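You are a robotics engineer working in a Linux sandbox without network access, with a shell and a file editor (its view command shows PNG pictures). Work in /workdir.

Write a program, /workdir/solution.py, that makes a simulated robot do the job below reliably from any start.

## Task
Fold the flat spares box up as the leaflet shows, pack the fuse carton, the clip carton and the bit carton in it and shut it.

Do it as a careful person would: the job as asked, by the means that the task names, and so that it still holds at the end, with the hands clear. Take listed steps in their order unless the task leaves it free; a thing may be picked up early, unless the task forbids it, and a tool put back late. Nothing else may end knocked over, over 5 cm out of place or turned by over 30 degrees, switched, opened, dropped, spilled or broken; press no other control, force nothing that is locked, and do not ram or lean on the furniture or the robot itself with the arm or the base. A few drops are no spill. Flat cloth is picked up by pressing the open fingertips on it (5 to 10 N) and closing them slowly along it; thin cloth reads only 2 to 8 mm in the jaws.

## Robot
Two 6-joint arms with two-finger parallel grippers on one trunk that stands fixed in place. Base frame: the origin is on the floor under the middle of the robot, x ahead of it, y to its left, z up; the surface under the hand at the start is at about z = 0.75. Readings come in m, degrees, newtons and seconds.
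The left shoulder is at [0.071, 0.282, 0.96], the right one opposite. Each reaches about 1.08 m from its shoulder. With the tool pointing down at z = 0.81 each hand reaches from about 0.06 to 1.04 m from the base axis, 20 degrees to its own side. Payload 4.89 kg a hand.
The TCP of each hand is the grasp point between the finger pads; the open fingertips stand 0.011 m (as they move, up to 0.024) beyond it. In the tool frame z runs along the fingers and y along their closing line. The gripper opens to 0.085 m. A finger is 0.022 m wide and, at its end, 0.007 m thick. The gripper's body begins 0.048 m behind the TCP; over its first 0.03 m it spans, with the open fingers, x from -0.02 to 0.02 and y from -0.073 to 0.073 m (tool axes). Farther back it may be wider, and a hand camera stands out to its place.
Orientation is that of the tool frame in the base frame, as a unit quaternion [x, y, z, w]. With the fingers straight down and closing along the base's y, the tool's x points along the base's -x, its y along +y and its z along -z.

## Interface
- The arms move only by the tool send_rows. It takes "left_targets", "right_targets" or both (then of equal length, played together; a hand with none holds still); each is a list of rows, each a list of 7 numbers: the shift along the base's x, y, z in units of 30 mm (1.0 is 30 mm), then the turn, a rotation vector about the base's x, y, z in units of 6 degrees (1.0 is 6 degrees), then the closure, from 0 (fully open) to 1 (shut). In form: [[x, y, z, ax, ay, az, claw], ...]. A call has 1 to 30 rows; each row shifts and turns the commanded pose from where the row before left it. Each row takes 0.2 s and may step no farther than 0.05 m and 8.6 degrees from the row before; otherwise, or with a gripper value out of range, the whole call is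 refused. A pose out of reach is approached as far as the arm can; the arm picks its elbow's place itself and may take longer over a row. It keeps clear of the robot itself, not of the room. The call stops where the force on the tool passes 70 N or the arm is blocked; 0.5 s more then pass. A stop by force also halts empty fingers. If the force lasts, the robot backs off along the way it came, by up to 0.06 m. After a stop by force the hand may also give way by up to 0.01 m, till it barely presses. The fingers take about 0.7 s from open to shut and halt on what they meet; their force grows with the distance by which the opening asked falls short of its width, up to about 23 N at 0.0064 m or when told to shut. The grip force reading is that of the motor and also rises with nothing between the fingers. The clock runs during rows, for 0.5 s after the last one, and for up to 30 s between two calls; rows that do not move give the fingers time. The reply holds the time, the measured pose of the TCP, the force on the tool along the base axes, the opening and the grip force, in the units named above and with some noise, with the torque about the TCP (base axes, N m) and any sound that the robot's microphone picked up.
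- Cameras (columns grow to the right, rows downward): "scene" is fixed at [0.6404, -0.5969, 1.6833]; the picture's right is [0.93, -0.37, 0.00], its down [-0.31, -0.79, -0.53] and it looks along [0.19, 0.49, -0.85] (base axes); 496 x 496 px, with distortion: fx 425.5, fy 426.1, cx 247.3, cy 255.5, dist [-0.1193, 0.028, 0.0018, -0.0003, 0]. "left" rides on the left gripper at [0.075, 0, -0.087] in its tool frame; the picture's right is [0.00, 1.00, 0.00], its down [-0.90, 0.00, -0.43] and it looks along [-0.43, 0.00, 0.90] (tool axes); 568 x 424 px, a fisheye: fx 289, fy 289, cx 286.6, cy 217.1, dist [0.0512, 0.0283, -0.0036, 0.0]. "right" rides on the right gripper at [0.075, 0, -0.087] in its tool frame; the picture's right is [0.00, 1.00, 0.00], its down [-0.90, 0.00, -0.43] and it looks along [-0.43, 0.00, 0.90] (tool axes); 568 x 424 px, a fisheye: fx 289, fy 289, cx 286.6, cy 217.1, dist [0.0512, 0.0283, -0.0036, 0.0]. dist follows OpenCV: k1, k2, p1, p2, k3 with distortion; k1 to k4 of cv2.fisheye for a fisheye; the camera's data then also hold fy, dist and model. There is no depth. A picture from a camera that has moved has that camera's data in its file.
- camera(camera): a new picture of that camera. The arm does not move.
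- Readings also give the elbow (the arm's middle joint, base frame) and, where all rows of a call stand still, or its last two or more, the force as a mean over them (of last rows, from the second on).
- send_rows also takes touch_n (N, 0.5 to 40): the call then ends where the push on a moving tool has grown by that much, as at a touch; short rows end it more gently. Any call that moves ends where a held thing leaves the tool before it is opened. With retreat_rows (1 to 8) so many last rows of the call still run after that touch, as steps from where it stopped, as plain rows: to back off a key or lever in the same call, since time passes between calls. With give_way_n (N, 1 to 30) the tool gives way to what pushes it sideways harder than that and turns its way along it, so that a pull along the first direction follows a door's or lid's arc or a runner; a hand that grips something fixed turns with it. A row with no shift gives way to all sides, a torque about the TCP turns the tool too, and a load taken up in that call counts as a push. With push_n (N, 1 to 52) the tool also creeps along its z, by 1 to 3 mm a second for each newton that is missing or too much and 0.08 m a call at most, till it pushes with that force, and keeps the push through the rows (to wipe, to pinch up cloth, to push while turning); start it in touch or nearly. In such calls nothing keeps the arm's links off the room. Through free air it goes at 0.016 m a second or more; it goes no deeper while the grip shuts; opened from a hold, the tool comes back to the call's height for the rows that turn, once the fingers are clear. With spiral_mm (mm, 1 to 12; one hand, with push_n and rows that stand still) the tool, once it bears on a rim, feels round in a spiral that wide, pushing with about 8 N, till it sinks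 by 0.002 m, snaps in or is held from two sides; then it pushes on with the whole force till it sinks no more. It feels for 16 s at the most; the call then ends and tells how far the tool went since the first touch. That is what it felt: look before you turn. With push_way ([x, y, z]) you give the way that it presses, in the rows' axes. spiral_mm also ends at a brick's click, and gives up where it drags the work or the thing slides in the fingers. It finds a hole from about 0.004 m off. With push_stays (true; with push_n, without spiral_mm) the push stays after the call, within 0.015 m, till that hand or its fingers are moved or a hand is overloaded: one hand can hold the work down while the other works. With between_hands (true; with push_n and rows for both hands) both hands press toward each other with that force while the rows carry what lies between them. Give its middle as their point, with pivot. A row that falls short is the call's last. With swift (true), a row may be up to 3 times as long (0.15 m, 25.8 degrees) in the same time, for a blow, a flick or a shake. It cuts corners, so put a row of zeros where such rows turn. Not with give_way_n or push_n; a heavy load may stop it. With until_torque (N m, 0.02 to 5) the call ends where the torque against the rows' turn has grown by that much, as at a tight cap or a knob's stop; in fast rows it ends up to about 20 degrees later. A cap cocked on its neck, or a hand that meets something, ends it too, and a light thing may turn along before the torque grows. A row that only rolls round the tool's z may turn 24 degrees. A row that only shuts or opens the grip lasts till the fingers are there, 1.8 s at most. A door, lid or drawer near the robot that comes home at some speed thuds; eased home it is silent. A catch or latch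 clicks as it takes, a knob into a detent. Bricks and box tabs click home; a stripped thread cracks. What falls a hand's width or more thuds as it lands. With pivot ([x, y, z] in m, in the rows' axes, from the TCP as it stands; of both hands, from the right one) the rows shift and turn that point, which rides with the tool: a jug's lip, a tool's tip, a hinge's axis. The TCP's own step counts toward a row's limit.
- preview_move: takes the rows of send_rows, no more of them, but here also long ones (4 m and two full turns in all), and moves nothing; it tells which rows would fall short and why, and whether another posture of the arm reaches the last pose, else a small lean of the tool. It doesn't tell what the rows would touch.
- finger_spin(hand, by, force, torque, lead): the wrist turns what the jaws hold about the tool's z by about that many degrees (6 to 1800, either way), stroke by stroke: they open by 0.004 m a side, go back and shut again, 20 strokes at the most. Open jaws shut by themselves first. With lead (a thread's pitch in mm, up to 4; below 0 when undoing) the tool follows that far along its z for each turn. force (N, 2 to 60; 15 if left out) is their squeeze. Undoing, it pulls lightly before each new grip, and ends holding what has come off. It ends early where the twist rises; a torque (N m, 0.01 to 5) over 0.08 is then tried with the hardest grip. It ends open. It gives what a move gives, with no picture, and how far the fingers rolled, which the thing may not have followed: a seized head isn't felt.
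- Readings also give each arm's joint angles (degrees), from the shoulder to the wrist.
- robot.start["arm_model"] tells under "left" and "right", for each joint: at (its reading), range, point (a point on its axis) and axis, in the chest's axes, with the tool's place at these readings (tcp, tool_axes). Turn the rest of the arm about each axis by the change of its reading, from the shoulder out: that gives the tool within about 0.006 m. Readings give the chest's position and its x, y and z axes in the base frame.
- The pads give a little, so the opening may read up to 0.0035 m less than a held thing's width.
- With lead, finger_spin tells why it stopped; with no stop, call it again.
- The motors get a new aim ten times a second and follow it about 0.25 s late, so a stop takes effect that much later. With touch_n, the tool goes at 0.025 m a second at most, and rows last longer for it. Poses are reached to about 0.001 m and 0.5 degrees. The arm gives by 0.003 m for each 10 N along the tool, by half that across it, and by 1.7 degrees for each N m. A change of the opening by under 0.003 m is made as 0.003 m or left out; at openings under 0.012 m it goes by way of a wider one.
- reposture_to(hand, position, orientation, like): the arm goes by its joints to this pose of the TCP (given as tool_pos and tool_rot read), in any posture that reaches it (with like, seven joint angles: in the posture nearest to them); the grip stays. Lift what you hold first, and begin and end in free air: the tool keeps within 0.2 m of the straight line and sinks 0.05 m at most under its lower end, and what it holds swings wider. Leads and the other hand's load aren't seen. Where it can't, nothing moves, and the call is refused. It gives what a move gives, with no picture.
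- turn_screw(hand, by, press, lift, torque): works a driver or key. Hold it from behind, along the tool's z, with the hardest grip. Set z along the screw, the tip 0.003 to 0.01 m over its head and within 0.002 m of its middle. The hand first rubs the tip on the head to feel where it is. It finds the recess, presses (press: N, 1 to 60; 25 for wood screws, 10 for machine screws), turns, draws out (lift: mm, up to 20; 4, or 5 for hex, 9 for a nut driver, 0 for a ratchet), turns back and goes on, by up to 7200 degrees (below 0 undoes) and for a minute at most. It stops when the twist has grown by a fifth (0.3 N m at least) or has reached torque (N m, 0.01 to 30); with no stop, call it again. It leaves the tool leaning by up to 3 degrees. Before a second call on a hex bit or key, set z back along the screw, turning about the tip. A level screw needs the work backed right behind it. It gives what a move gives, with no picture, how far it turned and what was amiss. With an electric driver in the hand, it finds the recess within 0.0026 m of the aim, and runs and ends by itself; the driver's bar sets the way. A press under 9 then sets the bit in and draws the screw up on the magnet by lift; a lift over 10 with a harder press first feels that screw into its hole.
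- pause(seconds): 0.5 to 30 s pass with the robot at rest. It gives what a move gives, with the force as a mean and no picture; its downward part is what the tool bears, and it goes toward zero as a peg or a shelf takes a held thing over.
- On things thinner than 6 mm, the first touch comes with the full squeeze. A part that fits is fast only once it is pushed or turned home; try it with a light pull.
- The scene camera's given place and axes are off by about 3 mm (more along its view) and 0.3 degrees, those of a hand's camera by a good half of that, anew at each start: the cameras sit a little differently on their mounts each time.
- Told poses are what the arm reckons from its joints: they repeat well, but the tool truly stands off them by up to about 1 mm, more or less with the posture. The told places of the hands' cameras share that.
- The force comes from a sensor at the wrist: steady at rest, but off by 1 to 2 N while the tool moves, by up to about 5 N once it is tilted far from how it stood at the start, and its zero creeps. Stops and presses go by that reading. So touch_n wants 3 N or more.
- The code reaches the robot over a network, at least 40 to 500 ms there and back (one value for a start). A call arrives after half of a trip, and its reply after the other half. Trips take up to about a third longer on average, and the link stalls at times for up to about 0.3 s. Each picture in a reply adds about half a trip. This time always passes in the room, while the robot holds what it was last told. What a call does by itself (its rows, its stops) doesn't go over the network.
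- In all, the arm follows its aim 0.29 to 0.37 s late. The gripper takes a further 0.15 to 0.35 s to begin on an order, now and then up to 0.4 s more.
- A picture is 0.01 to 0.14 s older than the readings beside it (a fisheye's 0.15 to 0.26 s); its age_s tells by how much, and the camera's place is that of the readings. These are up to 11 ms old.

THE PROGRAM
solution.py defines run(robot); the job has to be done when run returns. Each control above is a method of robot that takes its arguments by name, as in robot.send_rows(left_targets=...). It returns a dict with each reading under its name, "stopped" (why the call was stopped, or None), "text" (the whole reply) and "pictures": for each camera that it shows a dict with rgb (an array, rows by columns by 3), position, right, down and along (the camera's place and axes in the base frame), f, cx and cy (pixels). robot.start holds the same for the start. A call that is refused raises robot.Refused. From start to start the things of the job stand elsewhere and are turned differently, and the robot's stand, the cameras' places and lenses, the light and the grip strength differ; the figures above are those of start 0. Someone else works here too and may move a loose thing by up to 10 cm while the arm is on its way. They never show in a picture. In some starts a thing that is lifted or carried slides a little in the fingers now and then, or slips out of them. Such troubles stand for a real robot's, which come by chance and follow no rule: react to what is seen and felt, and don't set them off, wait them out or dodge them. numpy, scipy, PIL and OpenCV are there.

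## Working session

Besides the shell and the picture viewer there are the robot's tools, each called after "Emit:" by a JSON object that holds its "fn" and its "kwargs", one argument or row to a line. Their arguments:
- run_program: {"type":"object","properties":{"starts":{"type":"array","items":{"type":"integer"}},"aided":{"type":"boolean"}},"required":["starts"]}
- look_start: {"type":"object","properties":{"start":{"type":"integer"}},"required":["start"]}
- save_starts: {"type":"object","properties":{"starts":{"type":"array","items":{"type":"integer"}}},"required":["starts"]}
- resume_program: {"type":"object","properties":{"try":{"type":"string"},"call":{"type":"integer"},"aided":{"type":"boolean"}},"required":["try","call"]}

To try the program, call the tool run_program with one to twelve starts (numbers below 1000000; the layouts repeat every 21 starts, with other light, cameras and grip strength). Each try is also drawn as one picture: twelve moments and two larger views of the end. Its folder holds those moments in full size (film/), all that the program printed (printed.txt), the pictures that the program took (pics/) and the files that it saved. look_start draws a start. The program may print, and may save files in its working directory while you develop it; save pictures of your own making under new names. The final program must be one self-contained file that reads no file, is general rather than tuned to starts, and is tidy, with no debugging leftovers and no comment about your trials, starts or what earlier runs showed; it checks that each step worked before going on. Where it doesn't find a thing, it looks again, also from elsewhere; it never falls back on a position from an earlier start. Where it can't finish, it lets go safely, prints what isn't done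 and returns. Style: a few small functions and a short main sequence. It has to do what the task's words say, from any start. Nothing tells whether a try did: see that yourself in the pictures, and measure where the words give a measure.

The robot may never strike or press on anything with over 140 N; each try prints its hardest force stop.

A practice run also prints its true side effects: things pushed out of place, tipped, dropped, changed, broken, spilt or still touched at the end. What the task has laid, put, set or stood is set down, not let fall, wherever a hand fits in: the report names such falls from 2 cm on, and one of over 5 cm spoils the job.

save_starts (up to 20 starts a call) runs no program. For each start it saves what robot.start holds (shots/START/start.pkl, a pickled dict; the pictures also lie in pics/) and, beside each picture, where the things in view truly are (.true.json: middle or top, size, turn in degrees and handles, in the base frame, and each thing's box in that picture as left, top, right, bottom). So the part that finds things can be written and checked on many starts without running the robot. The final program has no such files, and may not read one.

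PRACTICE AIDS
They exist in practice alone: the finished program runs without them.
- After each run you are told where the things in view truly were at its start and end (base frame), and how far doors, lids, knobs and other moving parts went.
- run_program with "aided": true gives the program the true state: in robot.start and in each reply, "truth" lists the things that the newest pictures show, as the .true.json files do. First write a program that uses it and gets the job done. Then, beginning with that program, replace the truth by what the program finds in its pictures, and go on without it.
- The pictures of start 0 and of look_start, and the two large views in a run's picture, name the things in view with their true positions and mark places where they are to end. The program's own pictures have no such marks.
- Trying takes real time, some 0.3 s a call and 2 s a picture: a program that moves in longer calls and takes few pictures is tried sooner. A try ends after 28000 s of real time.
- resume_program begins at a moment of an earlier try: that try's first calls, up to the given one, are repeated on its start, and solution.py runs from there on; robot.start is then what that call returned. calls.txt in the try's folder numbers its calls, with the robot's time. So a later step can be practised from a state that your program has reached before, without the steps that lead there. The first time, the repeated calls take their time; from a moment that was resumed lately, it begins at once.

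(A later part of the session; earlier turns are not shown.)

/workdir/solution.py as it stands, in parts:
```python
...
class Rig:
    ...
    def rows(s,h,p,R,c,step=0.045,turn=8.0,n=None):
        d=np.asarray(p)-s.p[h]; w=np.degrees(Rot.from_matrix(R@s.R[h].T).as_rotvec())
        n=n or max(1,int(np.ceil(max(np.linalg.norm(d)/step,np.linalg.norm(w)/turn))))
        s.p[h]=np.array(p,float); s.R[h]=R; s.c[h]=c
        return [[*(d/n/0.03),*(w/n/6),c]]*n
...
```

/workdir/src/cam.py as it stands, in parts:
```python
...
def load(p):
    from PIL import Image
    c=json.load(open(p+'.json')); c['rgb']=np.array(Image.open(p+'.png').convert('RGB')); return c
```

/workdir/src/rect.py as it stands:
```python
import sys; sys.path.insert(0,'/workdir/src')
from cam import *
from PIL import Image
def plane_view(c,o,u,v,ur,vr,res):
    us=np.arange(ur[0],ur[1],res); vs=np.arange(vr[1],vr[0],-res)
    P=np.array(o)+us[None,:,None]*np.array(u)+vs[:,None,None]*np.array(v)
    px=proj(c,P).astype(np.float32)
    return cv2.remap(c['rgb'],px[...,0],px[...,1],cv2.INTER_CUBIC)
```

View /workdir/v/a.png

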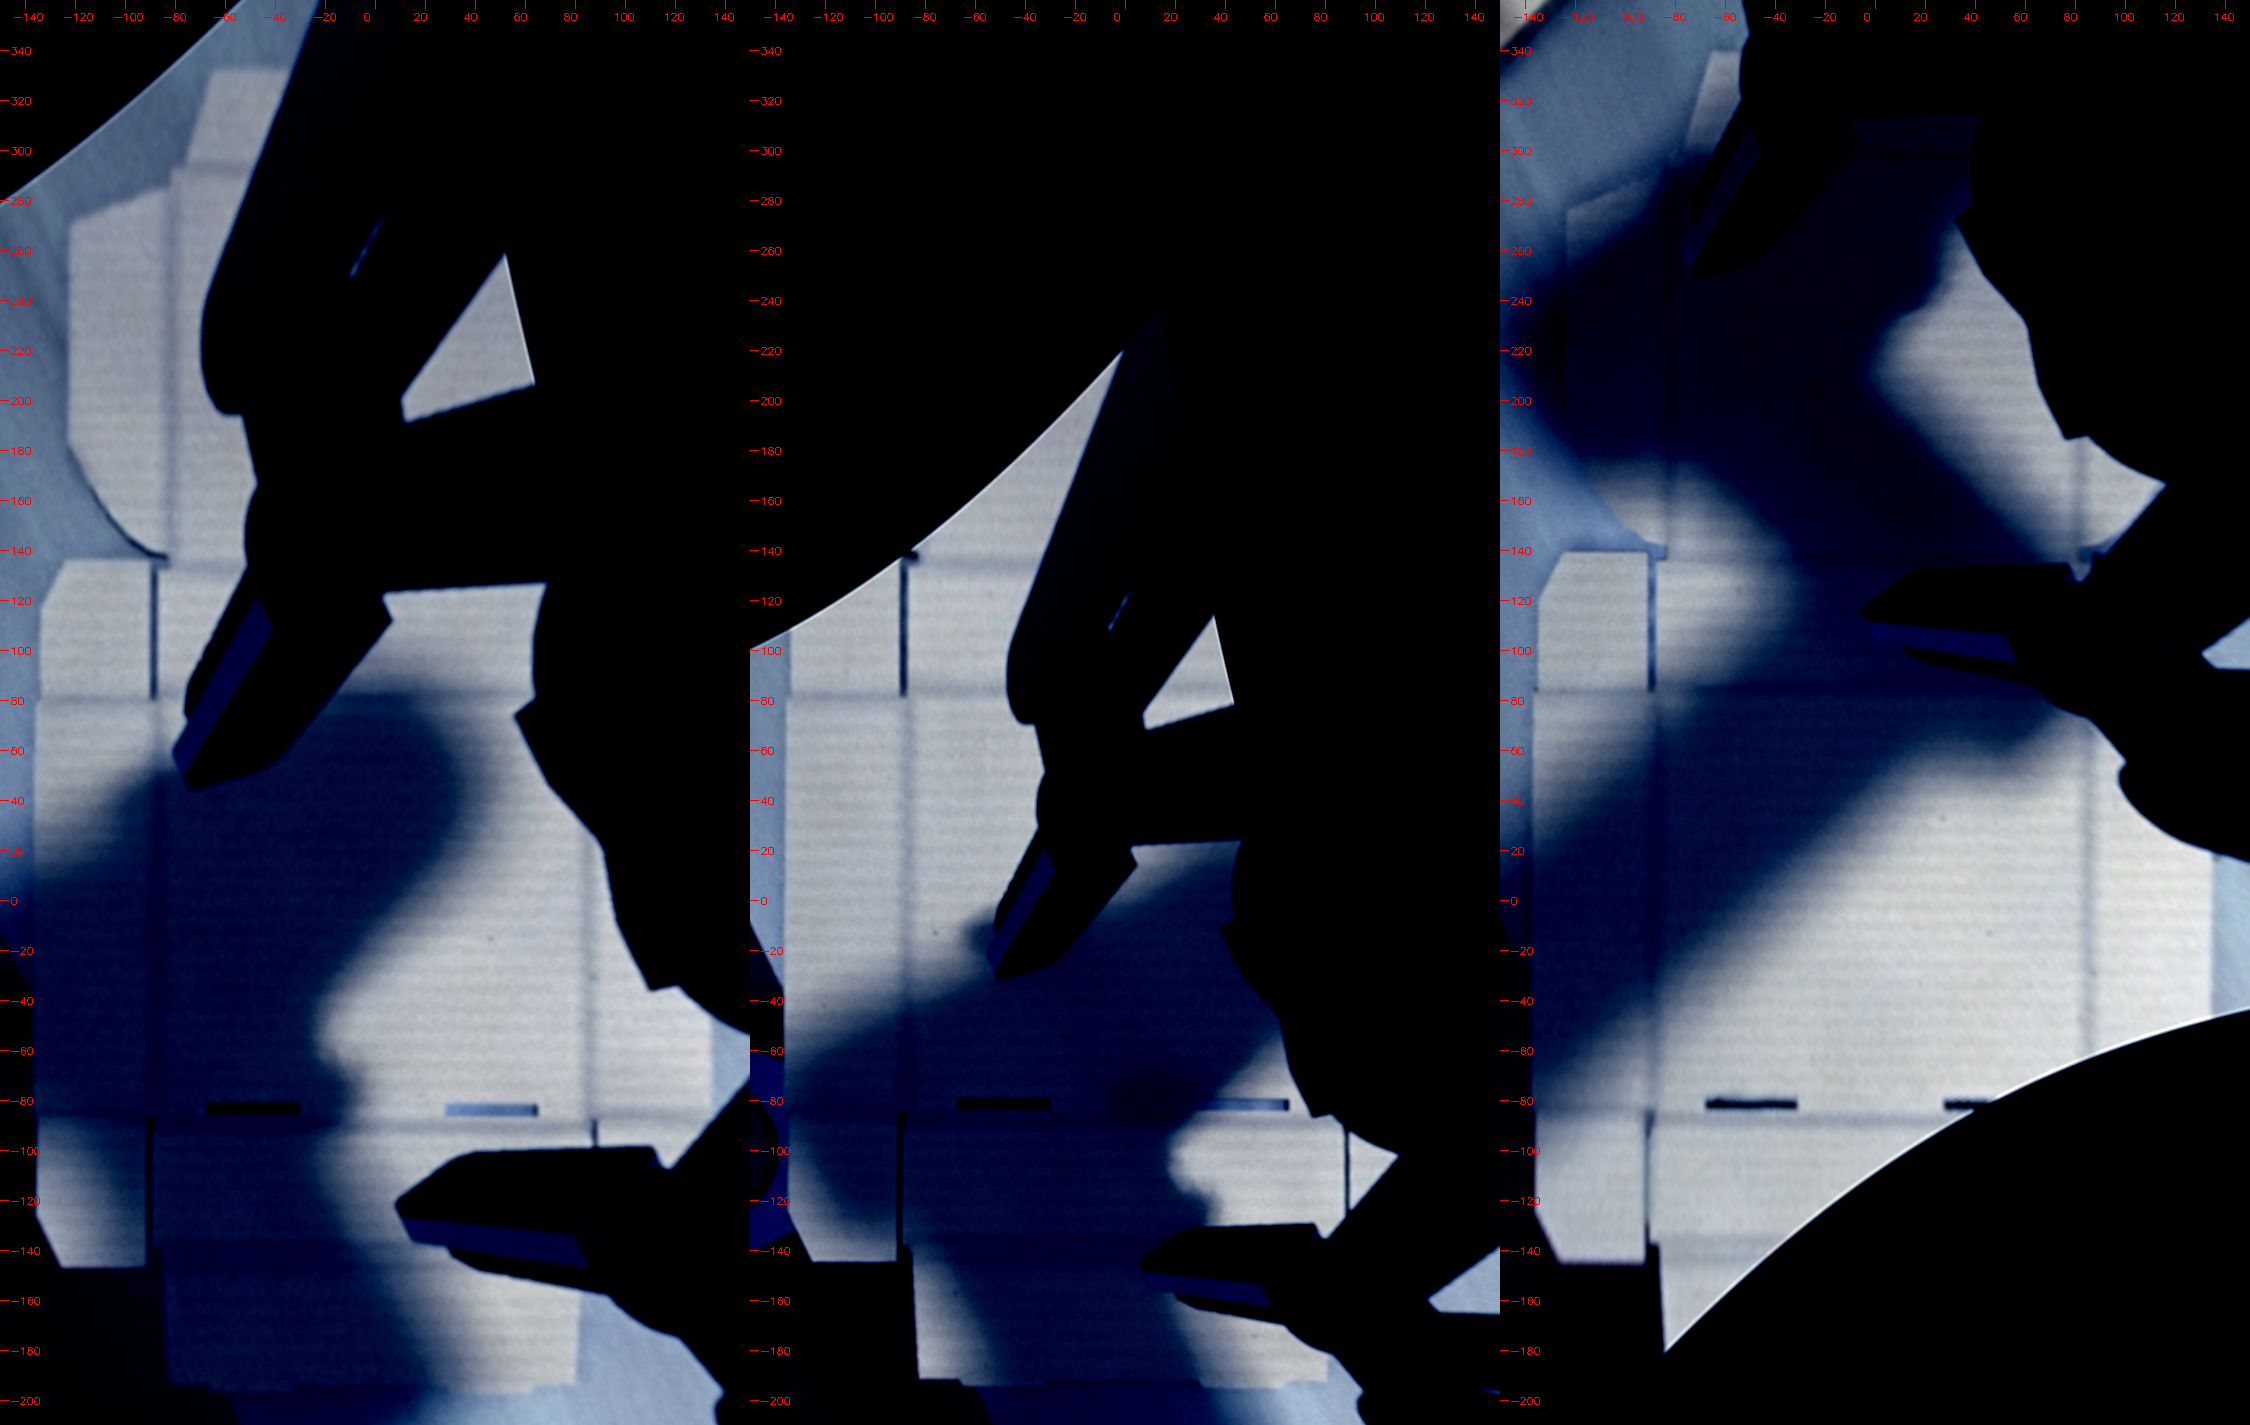

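```bash
cd /workdir; cat > /tmp/a.py <<'E'
import json,numpy as np,collections
D=collections.defaultdict(list)
for s in range(20):
    T={}
    for c in ['scene','left','right']:
        for t in json.load(open(f'shots/{s}/pics/000_{c}.true.json'))['things']: T[t['name']]=t
    b=T['flat spares box']; o=np.array(b['centre']); 
    # yaw refine by symmetric points
    vs=[]
    for n in ['front wall','back wall','lid','lid flap','inner wall','wall top']:
        if 'flat spares box '+n in T: vs.append(np.array(T['flat spares box '+n]['centre'])[:2])
    vs=np.array(vs); u,_,vt=np.linalg.svd(vs-vs.mean(0)); v=vt[0]; a0=np.radians(b['yaw'])
    if v@[-np.sin(a0),np.cos(a0)]<0: v=-v
    R=np.array([[v[1],-v[0],0],[v[0],v[1],0],[0,0,1]])
    for n,t in T.items():
        if n.startswith('flat spares box '):
            n=n[16:]
            for k in ['centre','pivot','top']:
                if k in t: D[n,k].append(R@(np.array(t[k])-o)*1000)
            if 'handles' in t: D[n,'handle'].append(R@(np.array(t['handles'][0])-o)*1000)
            if 'axis' in t: D[n,'axis'].append(R@np.array(t['axis']))
for k in sorted(D): print(k,len(D[k]),np.round(np.mean(D[k],0),1),np.round(np.std(D[k],0),1))
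E
python3 /tmp/a.py
cat > /tmp/b.py <<'E'
import sys; sys.path.insert(0,'/workdir/src')
from rect import *
ims=[]
for s in range(20):
    c=load(f'shots/{s}/pics/000_scene')
    im=plane_view(c,[0,0,0.75],[0,-1,0],[1,0,0],(-0.6,0.7),(0.35,1.25),0.003).copy()
    for x in np.arange(0.4,1.25,0.1):
        cv2.line(im,(0,int((1.25-x)/.003)),(10,int((1.25-x)/.003)),(255,255,0),1); cv2.putText(im,'%.1f'%x,(12,int((1.25-x)/.003)+4),0,.3,(255,255,0))
    for y in np.arange(-.6,.6,0.2):
        cv2.putText(im,'|%.1f'%y,(int((0.6-y)/.003),295),0,.3,(255,255,0))
    cv2.putText(im,str(s),(380,20),0,.6,(255,255,0))
    ims.append(im)
Image.fromarray(np.vstack([np.hstack(ims[i*5:i*5+5]) for i in range(4)])).save('v/a.png')
E
python3 /tmp/b.py
```

```text
('back wall', 'axis') 17 [1. 0. 0.] [0. 0. 0.]
('back wall', 'centre') 17 [1.000e-01 1.114e+02 0.000e+00] [0.6 0.4 0. ]
('back wall', 'pivot') 17 [ 0.2 86.7  0. ] [0.4 0.4 0. ]
('front wall', 'axis') 16 [-1. -0.  0.] [0. 0. 0.]
('front wall', 'centre') 16 [ 1.000e-01 -1.113e+02  0.000e+00] [0.4 0.4 0. ]
('front wall', 'pivot') 16 [  0.1 -86.6   0. ] [0.4 0.4 0. ]
('inner wall', 'axis') 15 [-1. -0.  0.] [0. 0. 0.]
('inner wall', 'centre') 15 [ 1.000e-01 -1.666e+02  0.000e+00] [0.4 0.5 0. ]
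('inner wall', 'handle') 15 [   0.2 -182.7    0. ] [0.3 0.5 0. ]
('inner wall', 'pivot') 15 [   0.2 -142.5    0. ] [0.4 0.4 0. ]
('inside', 'top') 20 [0.1 1.9 2. ] [0.4 0.4 0. ]
('left back ear', 'axis') 14 [1. 0. 0.] [0. 0. 0.]
('left back ear', 'centre') 14 [-110.8  110.7    0. ] [0.5 0.3 0. ]
('left back ear', 'handle') 14 [-101.1  131.8    0. ] [0.5 0.4 0. ]
('left back ear', 'pivot') 14 [-111.6   83.2    0. ] [0.5 0.4 0. ]
('left front ear', 'axis') 17 [-1. -0.  0.] [0. 0. 0.]
('left front ear', 'centre') 17 [-110.9 -112.5    0. ] [0.3 0.5 0. ]
('left front ear', 'handle') 17 [-100.9 -135.2    0. ] [0.5 0.3 0. ]
('left front ear', 'pivot') 17 [-111.5  -83.2    0. ] [0.4 0.5 0. ]
('left lid wing', 'axis') 13 [-0.  1.  0.] [0. 0. 0.]
('left lid wing', 'centre') 13 [-101.   220.6    0. ] [0.6 0.5 0. ]
('left lid wing', 'handle') 13 [-114.9  232.     0. ] [0.6 0.3 0. ]
('left lid wing', 'pivot') 13 [-81.8 217.5   0. ] [0.8 0.3 0. ]
('left side', 'axis') 17 [-0.  1.  0.] [0. 0. 0.]
('left side', 'centre') 17 [-111.1    0.     0. ] [0.3 0.4 0. ]
('left side', 'pivot') 17 [-86.5   0.1   0. ] [0.5 0.3 0. ]
('lid', 'axis') 8 [1. 0. 0.] [0. 0. 0.]
('lid', 'centre') 8 [1.000e-01 2.175e+02 0.000e+00] [0.8 0.4 0. ]
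('lid', 'pivot') 8 [1.000e-01 1.359e+02 0.000e+00] [0.6 0.4 0. ]
('lid flap', 'axis') 12 [1. 0. 0.] [0. 0. 0.]
('lid flap', 'centre') 12 [  0.  318.8   0. ] [0.6 0.3 0. ]
('lid flap', 'handle') 12 [  0.  331.7   0. ] [0.9 0.3 0. ]
('lid flap', 'pivot') 12 [1.000e-01 2.988e+02 0.000e+00] [1.  0.4 0. ]
('right back ear', 'axis') 9 [ 1. -0.  0.] [0. 0. 0.]
('right back ear', 'centre') 9 [111.2 110.9   0. ] [0.5 0.4 0. ]
('right back ear', 'handle') 9 [107.1 131.7   0. ] [0.4 0.6 0. ]
('right back ear', 'pivot') 9 [111.9  83.    0. ] [0.3 0.4 0. ]
('right front ear', 'axis') 13 [-1.  0.  0.] [0. 0. 0.]
('right front ear', 'centre') 13 [ 111.  -112.4    0. ] [0.4 0.3 0. ]
('right front ear', 'handle') 13 [ 106.7 -135.2    0. ] [0.4 0.5 0. ]
('right front ear', 'pivot') 13 [111.6 -83.1   0. ] [0.3 0.5 0. ]
('right lid wing', 'axis') 4 [-0. -1.  0.] [0. 0. 0.]
('right lid wing', 'centre') 4 [101.3 220.7   0. ] [0.8 0.7 0. ]
('right lid wing', 'handle') 4 [115.7 231.9   0. ] [0.9 0.8 0. ]
('right lid wing', 'pivot') 4 [ 82.2 217.8   0. ] [1.  0.5 0. ]
('right side', 'axis') 14 [-0. -1.  0.] [0. 0. 0.]
('right side', 'centre') 14 [ 1.112e+02 -1.000e-01  0.000e+00] [0.4 0.4 0. ]
('right side', 'pivot') 14 [86.5  0.1  0. ] [0.4 0.4 0. ]
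('wall top', 'axis') 16 [-1. -0.  0.] [0. 0. 0.]
('wall top', 'centre') 16 [ 1.000e-01 -1.391e+02  0.000e+00] [0.3 0.4 0. ]
('wall top', 'pivot') 16 [   0.2 -135.6    0. ] [0.5 0.4 0. ]
```

View /workdir/v/a.png

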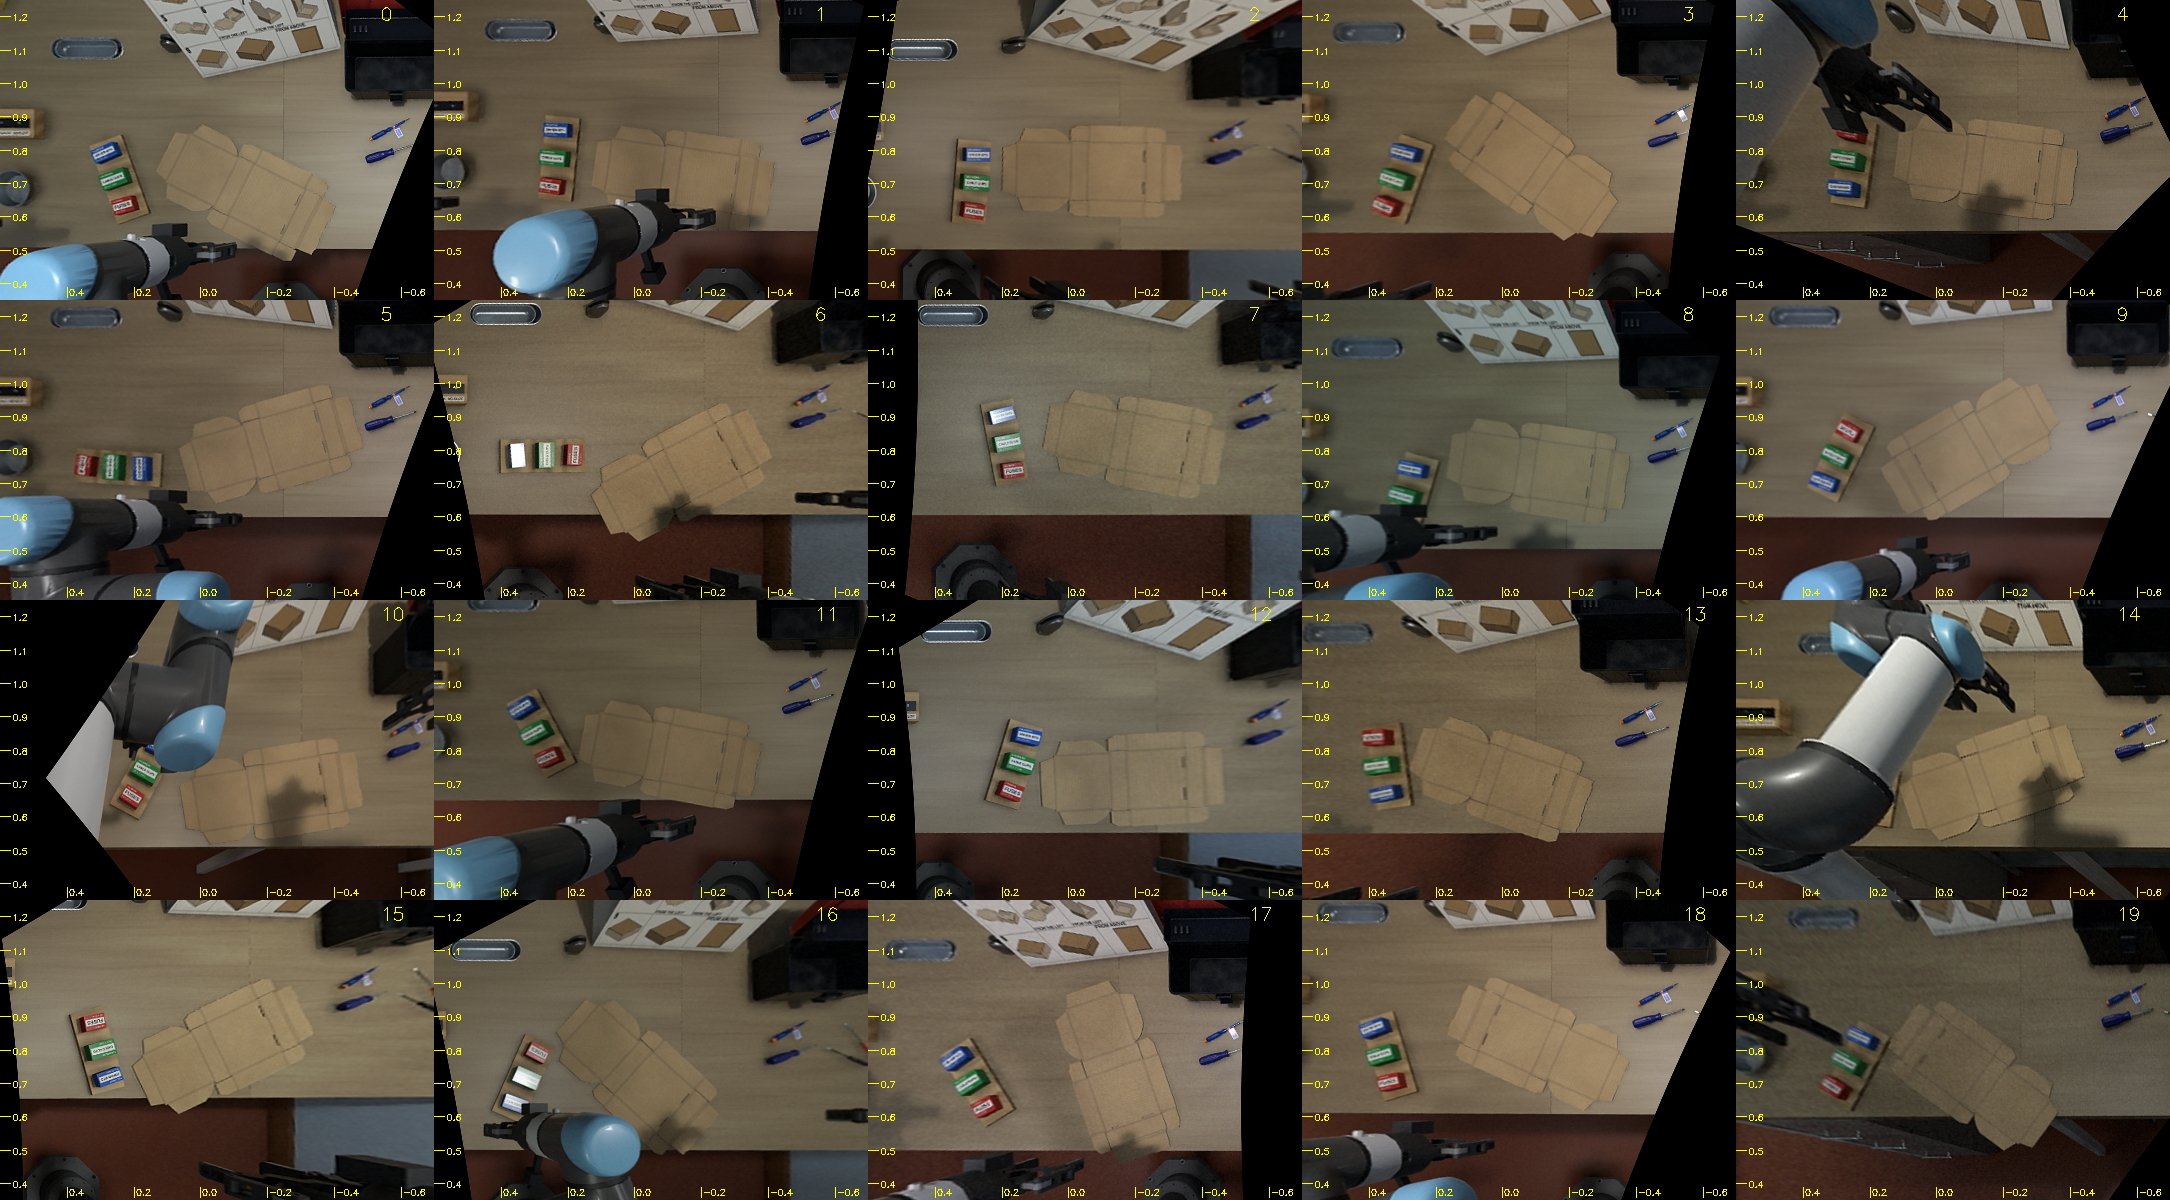

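```bash
cd /workdir
cat > src/lib1.py <<'E'
import numpy as np, cv2, json, pickle
from scipy.spatial.transform import Rotation as Rot
np.set_printoptions(precision=1,suppress=True,linewidth=200)
HANDS=('left','right')
def unit(v):
    v=np.asarray(v,float); return v/np.linalg.norm(v)
def rot(axis,deg):
    return Rot.from_rotvec(unit(axis)*np.radians(deg)).as_matrix()
X,Y,Z=np.eye(3)
DOWN=np.diag([-1.,1,-1])
def tipz(gap):
    return 11+np.sqrt(57.5**2-(37-(85.4-gap)/2)**2)-44
def tool(spin=0,lean=0,toward=0):
    """fingers down, spun about z, the wrist leant by lean toward the azimuth"""
    a=np.radians(toward)
    return rot([-np.sin(a),np.cos(a),0],lean)@rot(Z,spin)@DOWN
class Rig:
    """poses in mm; work frame (o,F) ; pose=(tcp,R,gap) in base frame"""
    def __init__(s,robot):
        s.r=robot; s.last=robot.start; s.cmd={}; s.T={}; s.n=0
        s.o=np.array([0,0,750.]); s.F=np.eye(3)
        for h in HANDS: s.cmd[h]=s.meas(h)
        s.note(robot.start)
    def meas(s,h):
        return (np.array(s.last[h+'_tool_pos'])*1000,Rot.from_quat(s.last[h+'_tool_rot']).as_matrix(),s.last[h+'_finger_gap']*1000)
    def note(s,r):
        s.fresh=set()
        for t in r.get('truth') or []:
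            n=t['name'].replace('flat spares box','').strip() or 'box'; s.T[n]=t; s.fresh.add(n)
    def setframe(s,x,y,yaw):
        s.o=np.array([x,y,750.]); s.F=rot(Z,yaw)
    def trueframe(s):
        b=s.T['box']; s.setframe(b['centre'][0]*1000,b['centre'][1]*1000,b['yaw'])
    def pose(s,p,R,gap=0,pt=(0,0)):
        R=s.F@R
        return (s.o+s.F@np.asarray(p,float)-R@[pt[0],pt[1],tipz(gap)],R,gap)
    def tip(s,h,pt=(0,0),cmd=False):
        p,R,g=s.cmd[h] if cmd else s.meas(h)
        return s.F.T@(p+R@[pt[0],pt[1],tipz(g)]-s.o)
    def shifted(s,h,d,gap=None):
        p,R,g=s.cmd[h]; return (p+s.F@np.asarray(d,float),R,g if gap is None else gap)
    def force(s,h): return s.F.T@np.array(s.last[h+'_ft_force'])
    def move(s,left=None,right=None,step=40,turn=8,wait=0,**kw):
        W={h:(w if isinstance(w,list) else [w]) for h,w in (('left',left),('right',right)) if w is not None}
        N=max(len(w) for w in W.values()); rows={h:[] for h in W}; after={h:[] for h in W}
        cur=dict(s.cmd)
        for i in range(N):
            D={}
            for h,w in W.items():
                t=w[min(i,len(w)-1)]
                D[h]=(t[0]-cur[h][0],Rot.from_matrix(t[1]@cur[h][1].T).as_rotvec(degrees=True),t)
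            n=max(max(1,int(np.ceil(max(np.linalg.norm(d)/step,np.linalg.norm(w)/turn)-1e-6))) for d,w,_ in D.values())
            for h,(d,w,t) in D.items():
                for k in range(1,n+1):
                    gap=cur[h][2]+(t[2]-cur[h][2])*k/n
                    rows[h].append([float(x) for x in (*(d/n/30),*(w/n/6),np.clip(1-gap/85,0,1))])
                    after[h].append((cur[h][0]+d*k/n,Rot.from_rotvec(w*k/n,degrees=True).as_matrix()@cur[h][1],gap))
                cur[h]=t
        for h in W:
            rows[h]+=[[0.]*6+[rows[h][-1][6]]]*wait; after[h]+=[after[h][-1]]*wait
        L=len(rows[h])
        for i in range(0,L,30):
            s.last=s.r.send_rows(**{h+'_targets':rows[h][i:i+30] for h in W},**kw); s.n+=1; s.note(s.last)
            for h in W: s.cmd[h]=after[h][min(i+29,L-1)]
            ex=[l for l in s.last['text'].split('\n') if not any(l.startswith(a) for a in ('time_s','left_','right_','chest','left joints allow','right joints allow'))]
            if ex: print('   !',' | '.join(ex)[:300])
            if s.last['stopped'] or 'push_n' in kw or 'give_way_n' in kw:
                for h in W: s.cmd[h]=(*s.meas(h)[:2],s.cmd[h][2])
                if s.last['stopped']: break
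        return s.last['stopped']
    def shot(s,cam):
        r=s.r.camera(camera=cam); s.n+=1; s.note(r); return r['pictures'][cam]
    AB={'left side':'L','right side':'R','left front ear':'lf','right front ear':'rf','left back ear':'lb','right back ear':'rb','front wall':'F','wall top':'T','inner wall':'I','back wall':'B','lid':'lid','left lid wing':'lw','right lid wing':'rw','lid flap':'fl'}
    def log(s,tag,hands=HANDS):
        o=f'{s.n:3d} {tag:10s}'
        for h in hands: o+=f' {h[0]}{s.tip(h)} f{s.force(h)}'
        if 'box' in s.fresh:
            b=s.T['box']; q=s.F.T@(np.array(b['centre'])*1000-s.o)
            o+=' box(%.0f,%.0f,%.0f,y%.0f,t%.0f)'%(*q,b['yaw'],b['tilt'])
        o+=' '+' '.join(f"{a}={s.T[n]['now']:.0f}" for n,a in s.AB.items() if n in s.fresh and abs(s.T[n]['now'])>0.5)
        print(o)
E
cat > exp.py <<'E'
def run(robot):
    g=Rig(robot); g.trueframe()
    RL=tool(0,25,90); RR=tool(0,0,0)
    g.move(left=g.pose([0,50,100],RL,0),right=g.pose([-160,-20,80],RR,40))
    g.shot('right'); g.log('above')
    g.move(left=g.pose([0,50,12],RL,0),right=g.pose([-160,-20,10],RR,40),wait=2)
    g.move(left=g.shifted('left',[0,0,-15]),step=2,touch_n=4); g.log('touch')
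    g.move(left=g.shifted('left',[0,0,-4]),step=2,wait=2); g.log('press')
    g.move(right=g.shifted('right',[0,0,-15]),step=2,touch_n=3); g.log('touch r')
    g.move(right=g.shifted('right',[0,0,0]),wait=2); g.log('rest')
    g.move(right=g.pose([-152,-20,0.7],RR,40),wait=2); g.log('rest')
    g.move(right=g.shifted('right',[10,0,0]),step=1,touch_n=4); g.log('edge')
    g.move(right=g.shifted('right',[0,0,0]),wait=2); g.log('rest')
    x0=g.tip('right',(-11,0),True)[0]+0.5
    print(x0)
    def arc(a):
        a=np.radians(a); return g.pose([x0+49.2*(1-np.cos(a)),-20,0.7+49.2*np.sin(a)*0.92],RR,40,(-11,0))
    for a in (0,4,8,15,25,35,45):
        g.move(right=arc(a),step=2,wait=2); g.log(f'arc {a}')
    g.shot('right')
    for x in (-105,-95,-88,-110,-80,-110,-70,-100,-62,-100):
        g.move(right=g.pose([x,-20,28],RR,40,(-11,0)),step=4,wait=3); g.log(f'push {x}')
    robot.pause(seconds=20); g.shot('right'); g.log('later')
    g.shot('scene')
E
cat src/lib1.py exp.py > solution.py
```

```text
(no output)
```

Emit:
{"fn": "run_program", "kwargs": {
  "starts": [2],
  "aided": true
}}

```text
start 2: the program ran to its end; ended at 83 s after 31 calls; force stops 0; side effects: spares box is still touched; picture: runs/003_start2/film.png
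truly, at the start (base frame, m): flat spares box middle [0.739, -0.137, 0.751], turned -1.0 degrees; fuse carton middle [0.627, 0.305, 0.769], turned -98.0 degrees; flat spares box inside top [0.739, -0.135, 0.753], turned -1.0 degrees; clip carton middle [0.709, 0.298, 0.769], turned -94.0 degrees; bit carton middle [0.79, 0.292, 0.768], turned -90.0 degrees; flat spares box left side middle [0.628, -0.134, 0.751], turned to 0.0 degrees (shut 90.0, open 0.0); flat spares box left front ear middle [0.626, -0.247, 0.751], turned to -0.0 degrees (shut 90.0, open 0.0); flat spares box left back ear middle [0.631, -0.024, 0.751], turned to 0.0 degrees (shut 90.0, open 0.0); spares board middle [0.709, 0.298, 0.754], turned -94.0 degrees; flat spares box front wall middle [0.737, -0.248, 0.751], turned to -0.0 degrees (shut 90.0, open 0.0); flat spares box wall top middle [0.736, -0.276, 0.751], turned to -0.0 degrees (shut 90.0, open 0.0); flat spares box back wall middle [0.742, -0.026, 0.751], turned to -0.0 degrees (shut 90.0, open 0.0); flat spares box inner wall middle [0.735, -0.303, 0.751], turned to -0.0 degrees (shut 90.0, open 0.0); flat spares box left lid wing middle [0.643, 0.086, 0.751], turned to 0.0 degrees (shut 90.0, open 0.0); flat spares box lid flap middle [0.746, 0.182, 0.751], turned to 0.0 degrees (shut 90.0, open 0.0); steel parts dish middle [0.68, 0.64, 0.762], turned -90.0 degrees
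truly, at the end (base frame, m): flat spares box middle [0.744, -0.136, 0.751], turned 0.0 degrees; fuse carton middle [0.627, 0.305, 0.769], turned -98.0 degrees; flat spares box inside top [0.744, -0.134, 0.753], turned 0.0 degrees; clip carton middle [0.709, 0.298, 0.769], turned -94.0 degrees; bit carton middle [0.79, 0.292, 0.768], turned -90.0 degrees; flat spares box left side middle [0.633, -0.135, 0.752], turned to 1.1 degrees (shut 90.0, open 0.0); flat spares box back wall middle [0.745, -0.025, 0.751], turned to 0.0 degrees (shut 90.0, open 0.0); flat spares box left front ear middle [0.633, -0.248, 0.752], turned to 0.0 degrees (shut 90.0, open 0.0); flat spares box left back ear middle [0.634, -0.025, 0.752], turned to 0.0 degrees (shut 90.0, open 0.0); flat spares box right back ear middle [0.856, -0.026, 0.752], turned to 0.0 degrees (shut 90.0, open 0.0); flat spares box right side middle [0.856, -0.137, 0.752], turned to 0.0 degrees (shut 90.0, open 0.0); flat spares box front wall middle [0.744, -0.247, 0.752], turned to -0.0 degrees (shut 90.0, open 0.0); flat spares box lid middle [0.746, 0.081, 0.751], turned to -0.0 degrees (shut 90.0, open 0.0); flat spares box wall top middle [0.743, -0.275, 0.751], turned to 0.0 degrees (shut 90.0, open 0.0); flat spares box left lid wing middle [0.645, 0.085, 0.752], turned to 0.0 degrees (shut 90.0, open 0.0); flat spares box right lid wing middle [0.847, 0.084, 0.752], turned to 0.0 degrees (shut 90.0, open 0.0)
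truly, parts that move: flat spares box left side turns from 90 (shut) to 0 (open) degrees: 0 at the start, 0 to 1.1 on the way, 1.1 at the end; flat spares box left front ear turns from 90 (shut) to 0 (open) degrees: -0 at the start, -0 to -0 on the way, 0 at the end; flat spares box left back ear turns from 90 (shut) to 0 (open) degrees: 0 at the start, 0 to 0 on the way, 0 at the end; flat spares box front wall turns from 90 (shut) to 0 (open) degrees: -0 at the start, -0 to -0 on the way, -0 at the end; flat spares box wall top turns from 90 (shut) to 0 (open) degrees: -0 at the start, -0 to -0 on the way, 0 at the end; flat spares box back wall turns from 90 (shut) to 0 (open) degrees: -0 at the start, -0 to -0 on the way, 0 at the end; flat spares box inner wall turns from 90 (shut) to 0 (open) degrees: -0 at the start, -0 to -0 on the way, 0 at the end; flat spares box left lid wing turns from 90 (shut) to 0 (open) degrees: 0 at the start, 0 to 0 on the way, 0 at the end
[-160.2  -20.    -0.5] f[-0.   0.1 -0.4] box(0,0,1,y-1,t0) 
  7 rest       l[ 0.2 50.1  4.4] f[0.2 0.2 2.9] r[-160.2  -20.    -0.5] f[ 0.2  0.3 -0.6] box(0,0,1,y-1,t0) 
  8 rest       l[ 0.2 50.1  4.4] f[0.3 0.3 2.9] r[-151.7  -20.5    0.8] f[-0.5 -0.1 -0.2] box(0,0,1,y-1,t0) 
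  9 edge       l[ 0.4 50.3  4.4] f[1.  1.1 3. ] r[-142.   -19.9    1.4] f[-2.  -0.3  0.5] box(5,1,1,y-1,t0) 
 10 rest       l[ 0.3 50.2  4.4] f[1.  1.3 2.9] r[-142.   -19.9    1.4] f[-1.6 -0.1  0.6] box(5,1,1,y-1,t0) 
-130.49999999999997
 11 arc 0      l[ 0.3 50.2  4.4] f[1.  1.  2.9] r[-142.   -19.9    1.4] f[-1.5 -0.2  0.5] box(5,1,1,y-1,t0) 
 12 arc 4      l[ 0.3 50.2  4.4] f[0.7 1.  3. ] r[-141.2  -20.3    3.8] f[-0.2  0.3  0.2] box(5,1,1,y0,t0) L=1
 13 arc 8      l[ 0.3 50.2  4.4] f[0.7 0.8 2.8] r[-140.2  -19.6    6.8] f[-0.6 -0.6 -0.8] box(5,1,1,y0,t0) L=1
 14 arc 15     l[ 0.3 50.2  4.4] f[0.7 0.7 2.9] r[-139.3  -19.7   12.7] f[-0.1  0.1 -0.4] box(5,1,1,y0,t0) L=1
 15 arc 25     l[ 0.3 50.2  4.4] f[0.5 0.7 2.8] r[-136.8  -20.    19.7] f[ 0.5 -0.1 -0.6] box(5,1,1,y0,t0) L=1
 16 arc 35     l[ 0.3 50.2  4.4] f[0.4 1.  2.8] r[-131.5  -19.6   27.2] f[ 0.2 -0.4 -0.4] box(5,1,1,y0,t0) L=1
 17 arc 45     l[ 0.3 50.2  4.4] f[0.5 0.8 3. ] r[-126.8  -19.3   33.1] f[-0.3 -0.3 -0.4] box(5,1,1,y0,t0) L=1
 19 push -105  l[ 0.3 50.2  4.4] f[0.4 1.  3.1] r[-115.7  -19.3   28.2] f[-0.2 -0.2 -0.2] box(5,1,1,y0,t0) L=1
 20 push -95   l[ 0.2 50.2  4.4] f[0.5 0.6 2.9] r[-105.5  -19.8   28. ] f[-0.6 -0.1 -0.1] box(5,1,1,y0,t0) L=1
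 21 push -88   l[ 0.2 50.2  4.4] f[0.3 0.8 2.8] r[-98.5 -19.3  28. ] f[ 0.  -0.4 -0.2] box(5,1,1,y0,t0) L=1
 22 push -110  l[ 0.2 50.2  4.4] f[0.4 0.8 3. ] r[-121.   -19.4   28.2] f[ 0.2  0.1 -0.2] box(5,1,1,y0,t0) L=1
 23 push -80   l[ 0.2 50.2  4.4] f[0.4 0.7 2.7] r[-90.9 -19.1  28.1] f[-0.2 -0.   0. ] box(5,1,1,y0,t0) L=1
 24 push -110  l[ 0.2 50.2  4.4] f[0.2 0.9 3.1] r[-121.   -19.2   28.1] f[-0.2  0.2 -0.6] box(5,1,1,y0,t0) L=1
 25 push -70   l[ 0.2 50.2  4.4] f[0.3 0.8 2.8] r[-81.2 -19.8  28.7] f[-0.4 -0.4 -0.8] box(5,1,1,y0,t0) L=1
 26 push -100  l[ 0.2 50.2  4.4] f[0.3 0.7 2.9] r[-109.8  -19.1   28.6] f[ 0.2 -0.1 -0.3] box(5,1,1,y0,t0) L=1
 27 push -62   l[ 0.2 50.2  4.4] f[0.2 0.8 2.9] r[-72.5 -19.7  28.3] f[ 0.2  0.3 -0.5] box(5,1,1,y0,t0) L=1
 28 push -100  l[ 0.2 50.2  4.4] f[0.3 0.9 2.9] r[-110.4  -19.4   28.4] f[ 0.4 -0.3 -0.6] box(5,1,1,y0,t0) L=1
 29 later      l[ 0.2 50.2  4.4] f[0.3 0.9 2.9] r[-110.4  -19.4   28.4] f[ 0.4 -0.3 -0.6] box(5,1,1,y0,t0) L=1
```

```bash
cd /workdir; cat runs/$(ls runs | tail -1)/printed.txt
```

```text
  2 above      l[ 0.4 50.9 99.4] f[-0.1  0.9  0.9] r[-159.8  -20.3   79.3] f[-0.1 -0.1  0. ] box(0,0,1,y-1,t0) 
   ! stopped in row 7 (left hand): the force on the tool changed by as much as was asked; the commanded pose now lies on the row's line, as far along as the tool got
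  4 touch      l[ 0.4 50.   4.4] f[0.2 0.6 1.9] r[-159.9  -20.3    9.5] f[-0.3 -0.2 -0.1] box(0,0,1,y-1,t0) 
  5 press      l[ 0.3 50.   3.8] f[-1.5  1.   7.8] r[-160.1  -20.3    9.7] f[-0.4 -0.  -0.1] box(0,0,1,y-1,t0) 
   ! stopped in row 8 (right hand): the force on the tool changed by as much as was asked; the commanded pose now lies on the row's line, as far along as the tool got
  6 touch r    l[ 0.2 50.1  4.5] f[0.1 0.4 3.1] r[-160.2  -20.    -0.5] f[-0.   0.1 -0.4] box(0,0,1,y-1,t0) 
  7 rest       l[ 0.2 50.1  4.4] f[0.2 0.2 2.9] r[-160.2  -20.    -0.5] f[ 0.2  0.3 -0.6] box(0,0,1,y-1,t0) 
  8 rest       l[ 0.2 50.1  4.4] f[0.3 0.3 2.9] r[-151.7  -20.5    0.8] f[-0.5 -0.1 -0.2] box(0,0,1,y-1,t0) 
  9 edge       l[ 0.4 50.3  4.4] f[1.  1.1 3. ] r[-142.   -19.9    1.4] f[-2.  -0.3  0.5] box(5,1,1,y-1,t0) 
 10 rest       l[ 0.3 50.2  4.4] f[1.  1.3 2.9] r[-142.   -19.9    1.4] f[-1.6 -0.1  0.6] box(5,1,1,y-1,t0) 
-130.49999999999997
 11 arc 0      l[ 0.3 50.2  4.4] f[1.  1.  2.9] r[-142.   -19.9    1.4] f[-1.5 -0.2  0.5] box(5,1,1,y-1,t0) 
 12 arc 4      l[ 0.3 50.2  4.4] f[0.7 1.  3. ] r[-141.2  -20.3    3.8] f[-0.2  0.3  0.2] box(5,1,1,y0,t0) L=1
 13 arc 8      l[ 0.3 50.2  4.4] f[0.7 0.8 2.8] r[-140.2  -19.6    6.8] f[-0.6 -0.6 -0.8] box(5,1,1,y0,t0) L=1
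 14 arc 15     l[ 0.3 50.2  4.4] f[0.7 0.7 2.9] r[-139.3  -19.7   12.7] f[-0.1  0.1 -0.4] box(5,1,1,y0,t0) L=1
 15 arc 25     l[ 0.3 50.2  4.4] f[0.5 0.7 2.8] r[-136.8  -20.    19.7] f[ 0.5 -0.1 -0.6] box(5,1,1,y0,t0) L=1
 16 arc 35     l[ 0.3 50.2  4.4] f[0.4 1.  2.8] r[-131.5  -19.6   27.2] f[ 0.2 -0.4 -0.4] box(5,1,1,y0,t0) L=1
 17 arc 45     l[ 0.3 50.2  4.4] f[0.5 0.8 3. ] r[-126.8  -19.3   33.1] f[-0.3 -0.3 -0.4] box(5,1,1,y0,t0) L=1
 19 push -105  l[ 0.3 50.2  4.4] f[0.4 1.  3.1] r[-115.7  -19.3   28.2] f[-0.2 -0.2 -0.2] box(5,1,1,y0,t0) L=1
 20 push -95   l[ 0.2 50.2  4.4] f[0.5 0.6 2.9] r[-105.5  -19.8   28. ] f[-0.6 -0.1 -0.1] box(5,1,1,y0,t0) L=1
 21 push -88   l[ 0.2 50.2  4.4] f[0.3 0.8 2.8] r[-98.5 -19.3  28. ] f[ 0.  -0.4 -0.2] box(5,1,1,y0,t0) L=1
 22 push -110  l[ 0.2 50.2  4.4] f[0.4 0.8 3. ] r[-121.   -19.4   28.2] f[ 0.2  0.1 -0.2] box(5,1,1,y0,t0) L=1
 23 push -80   l[ 0.2 50.2  4.4] f[0.4 0.7 2.7] r[-90.9 -19.1  28.1] f[-0.2 -0.   0. ] box(5,1,1,y0,t0) L=1
 24 push -110  l[ 0.2 50.2  4.4] f[0.2 0.9 3.1] r[-121.   -19.2   28.1] f[-0.2  0.2 -0.6] box(5,1,1,y0,t0) L=1
 25 push -70   l[ 0.2 50.2  4.4] f[0.3 0.8 2.8] r[-81.2 -19.8  28.7] f[-0.4 -0.4 -0.8] box(5,1,1,y0,t0) L=1
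 26 push -100  l[ 0.2 50.2  4.4] f[0.3 0.7 2.9] r[-109.8  -19.1   28.6] f[ 0.2 -0.1 -0.3] box(5,1,1,y0,t0) L=1
 27 push -62   l[ 0.2 50.2  4.4] f[0.2 0.8 2.9] r[-72.5 -19.7  28.3] f[ 0.2  0.3 -0.5] box(5,1,1,y0,t0) L=1
 28 push -100  l[ 0.2 50.2  4.4] f[0.3 0.9 2.9] r[-110.4  -19.4   28.4] f[ 0.4 -0.3 -0.6] box(5,1,1,y0,t0) L=1
 29 later      l[ 0.2 50.2  4.4] f[0.3 0.9 2.9] r[-110.4  -19.4   28.4] f[ 0.4 -0.3 -0.6] box(5,1,1,y0,t0) L=1
```

```bash
cd /workdir; cat > exp.py <<'E'
def run(robot):
    g=Rig(robot); g.trueframe()
    RL=tool(90,20,90); RR=tool(0,0,0)
    g.move(left=g.pose([0,50,100],RL,0),right=g.pose([-160,-20,80],RR,40))
    g.shot('right')
    g.move(left=g.pose([0,50,12],RL,0),right=g.pose([-160,-20,10],RR,40),wait=2)
    g.move(left=g.pose([0,50,-3],RL,0),right=g.pose([-150,-20,0.3],RR,40),step=5,wait=2); g.log('press')
    x0=-135.7+2
    def arc(a):
        a=np.radians(a); return g.pose([x0+49.2*(1-np.cos(a)),-20,0.3+49.2*np.sin(a)*0.92],RR,40,(-11,0))
    for a in (0,6,15,30,45):
        g.move(right=arc(a),step=3,wait=2); g.log(f'arc {a}')
    for x in (-105,-88,-115,-76,-110,-66,-100,-58,-100):
        g.move(right=g.pose([x,-20,28],RR,40,(-11,0)),step=8,wait=3); g.log(f'push {x}',['right'])
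    robot.pause(seconds=10); g.shot('right'); g.log('later')
E
cat src/lib1.py exp.py > solution.py
```

```text
(no output)
```

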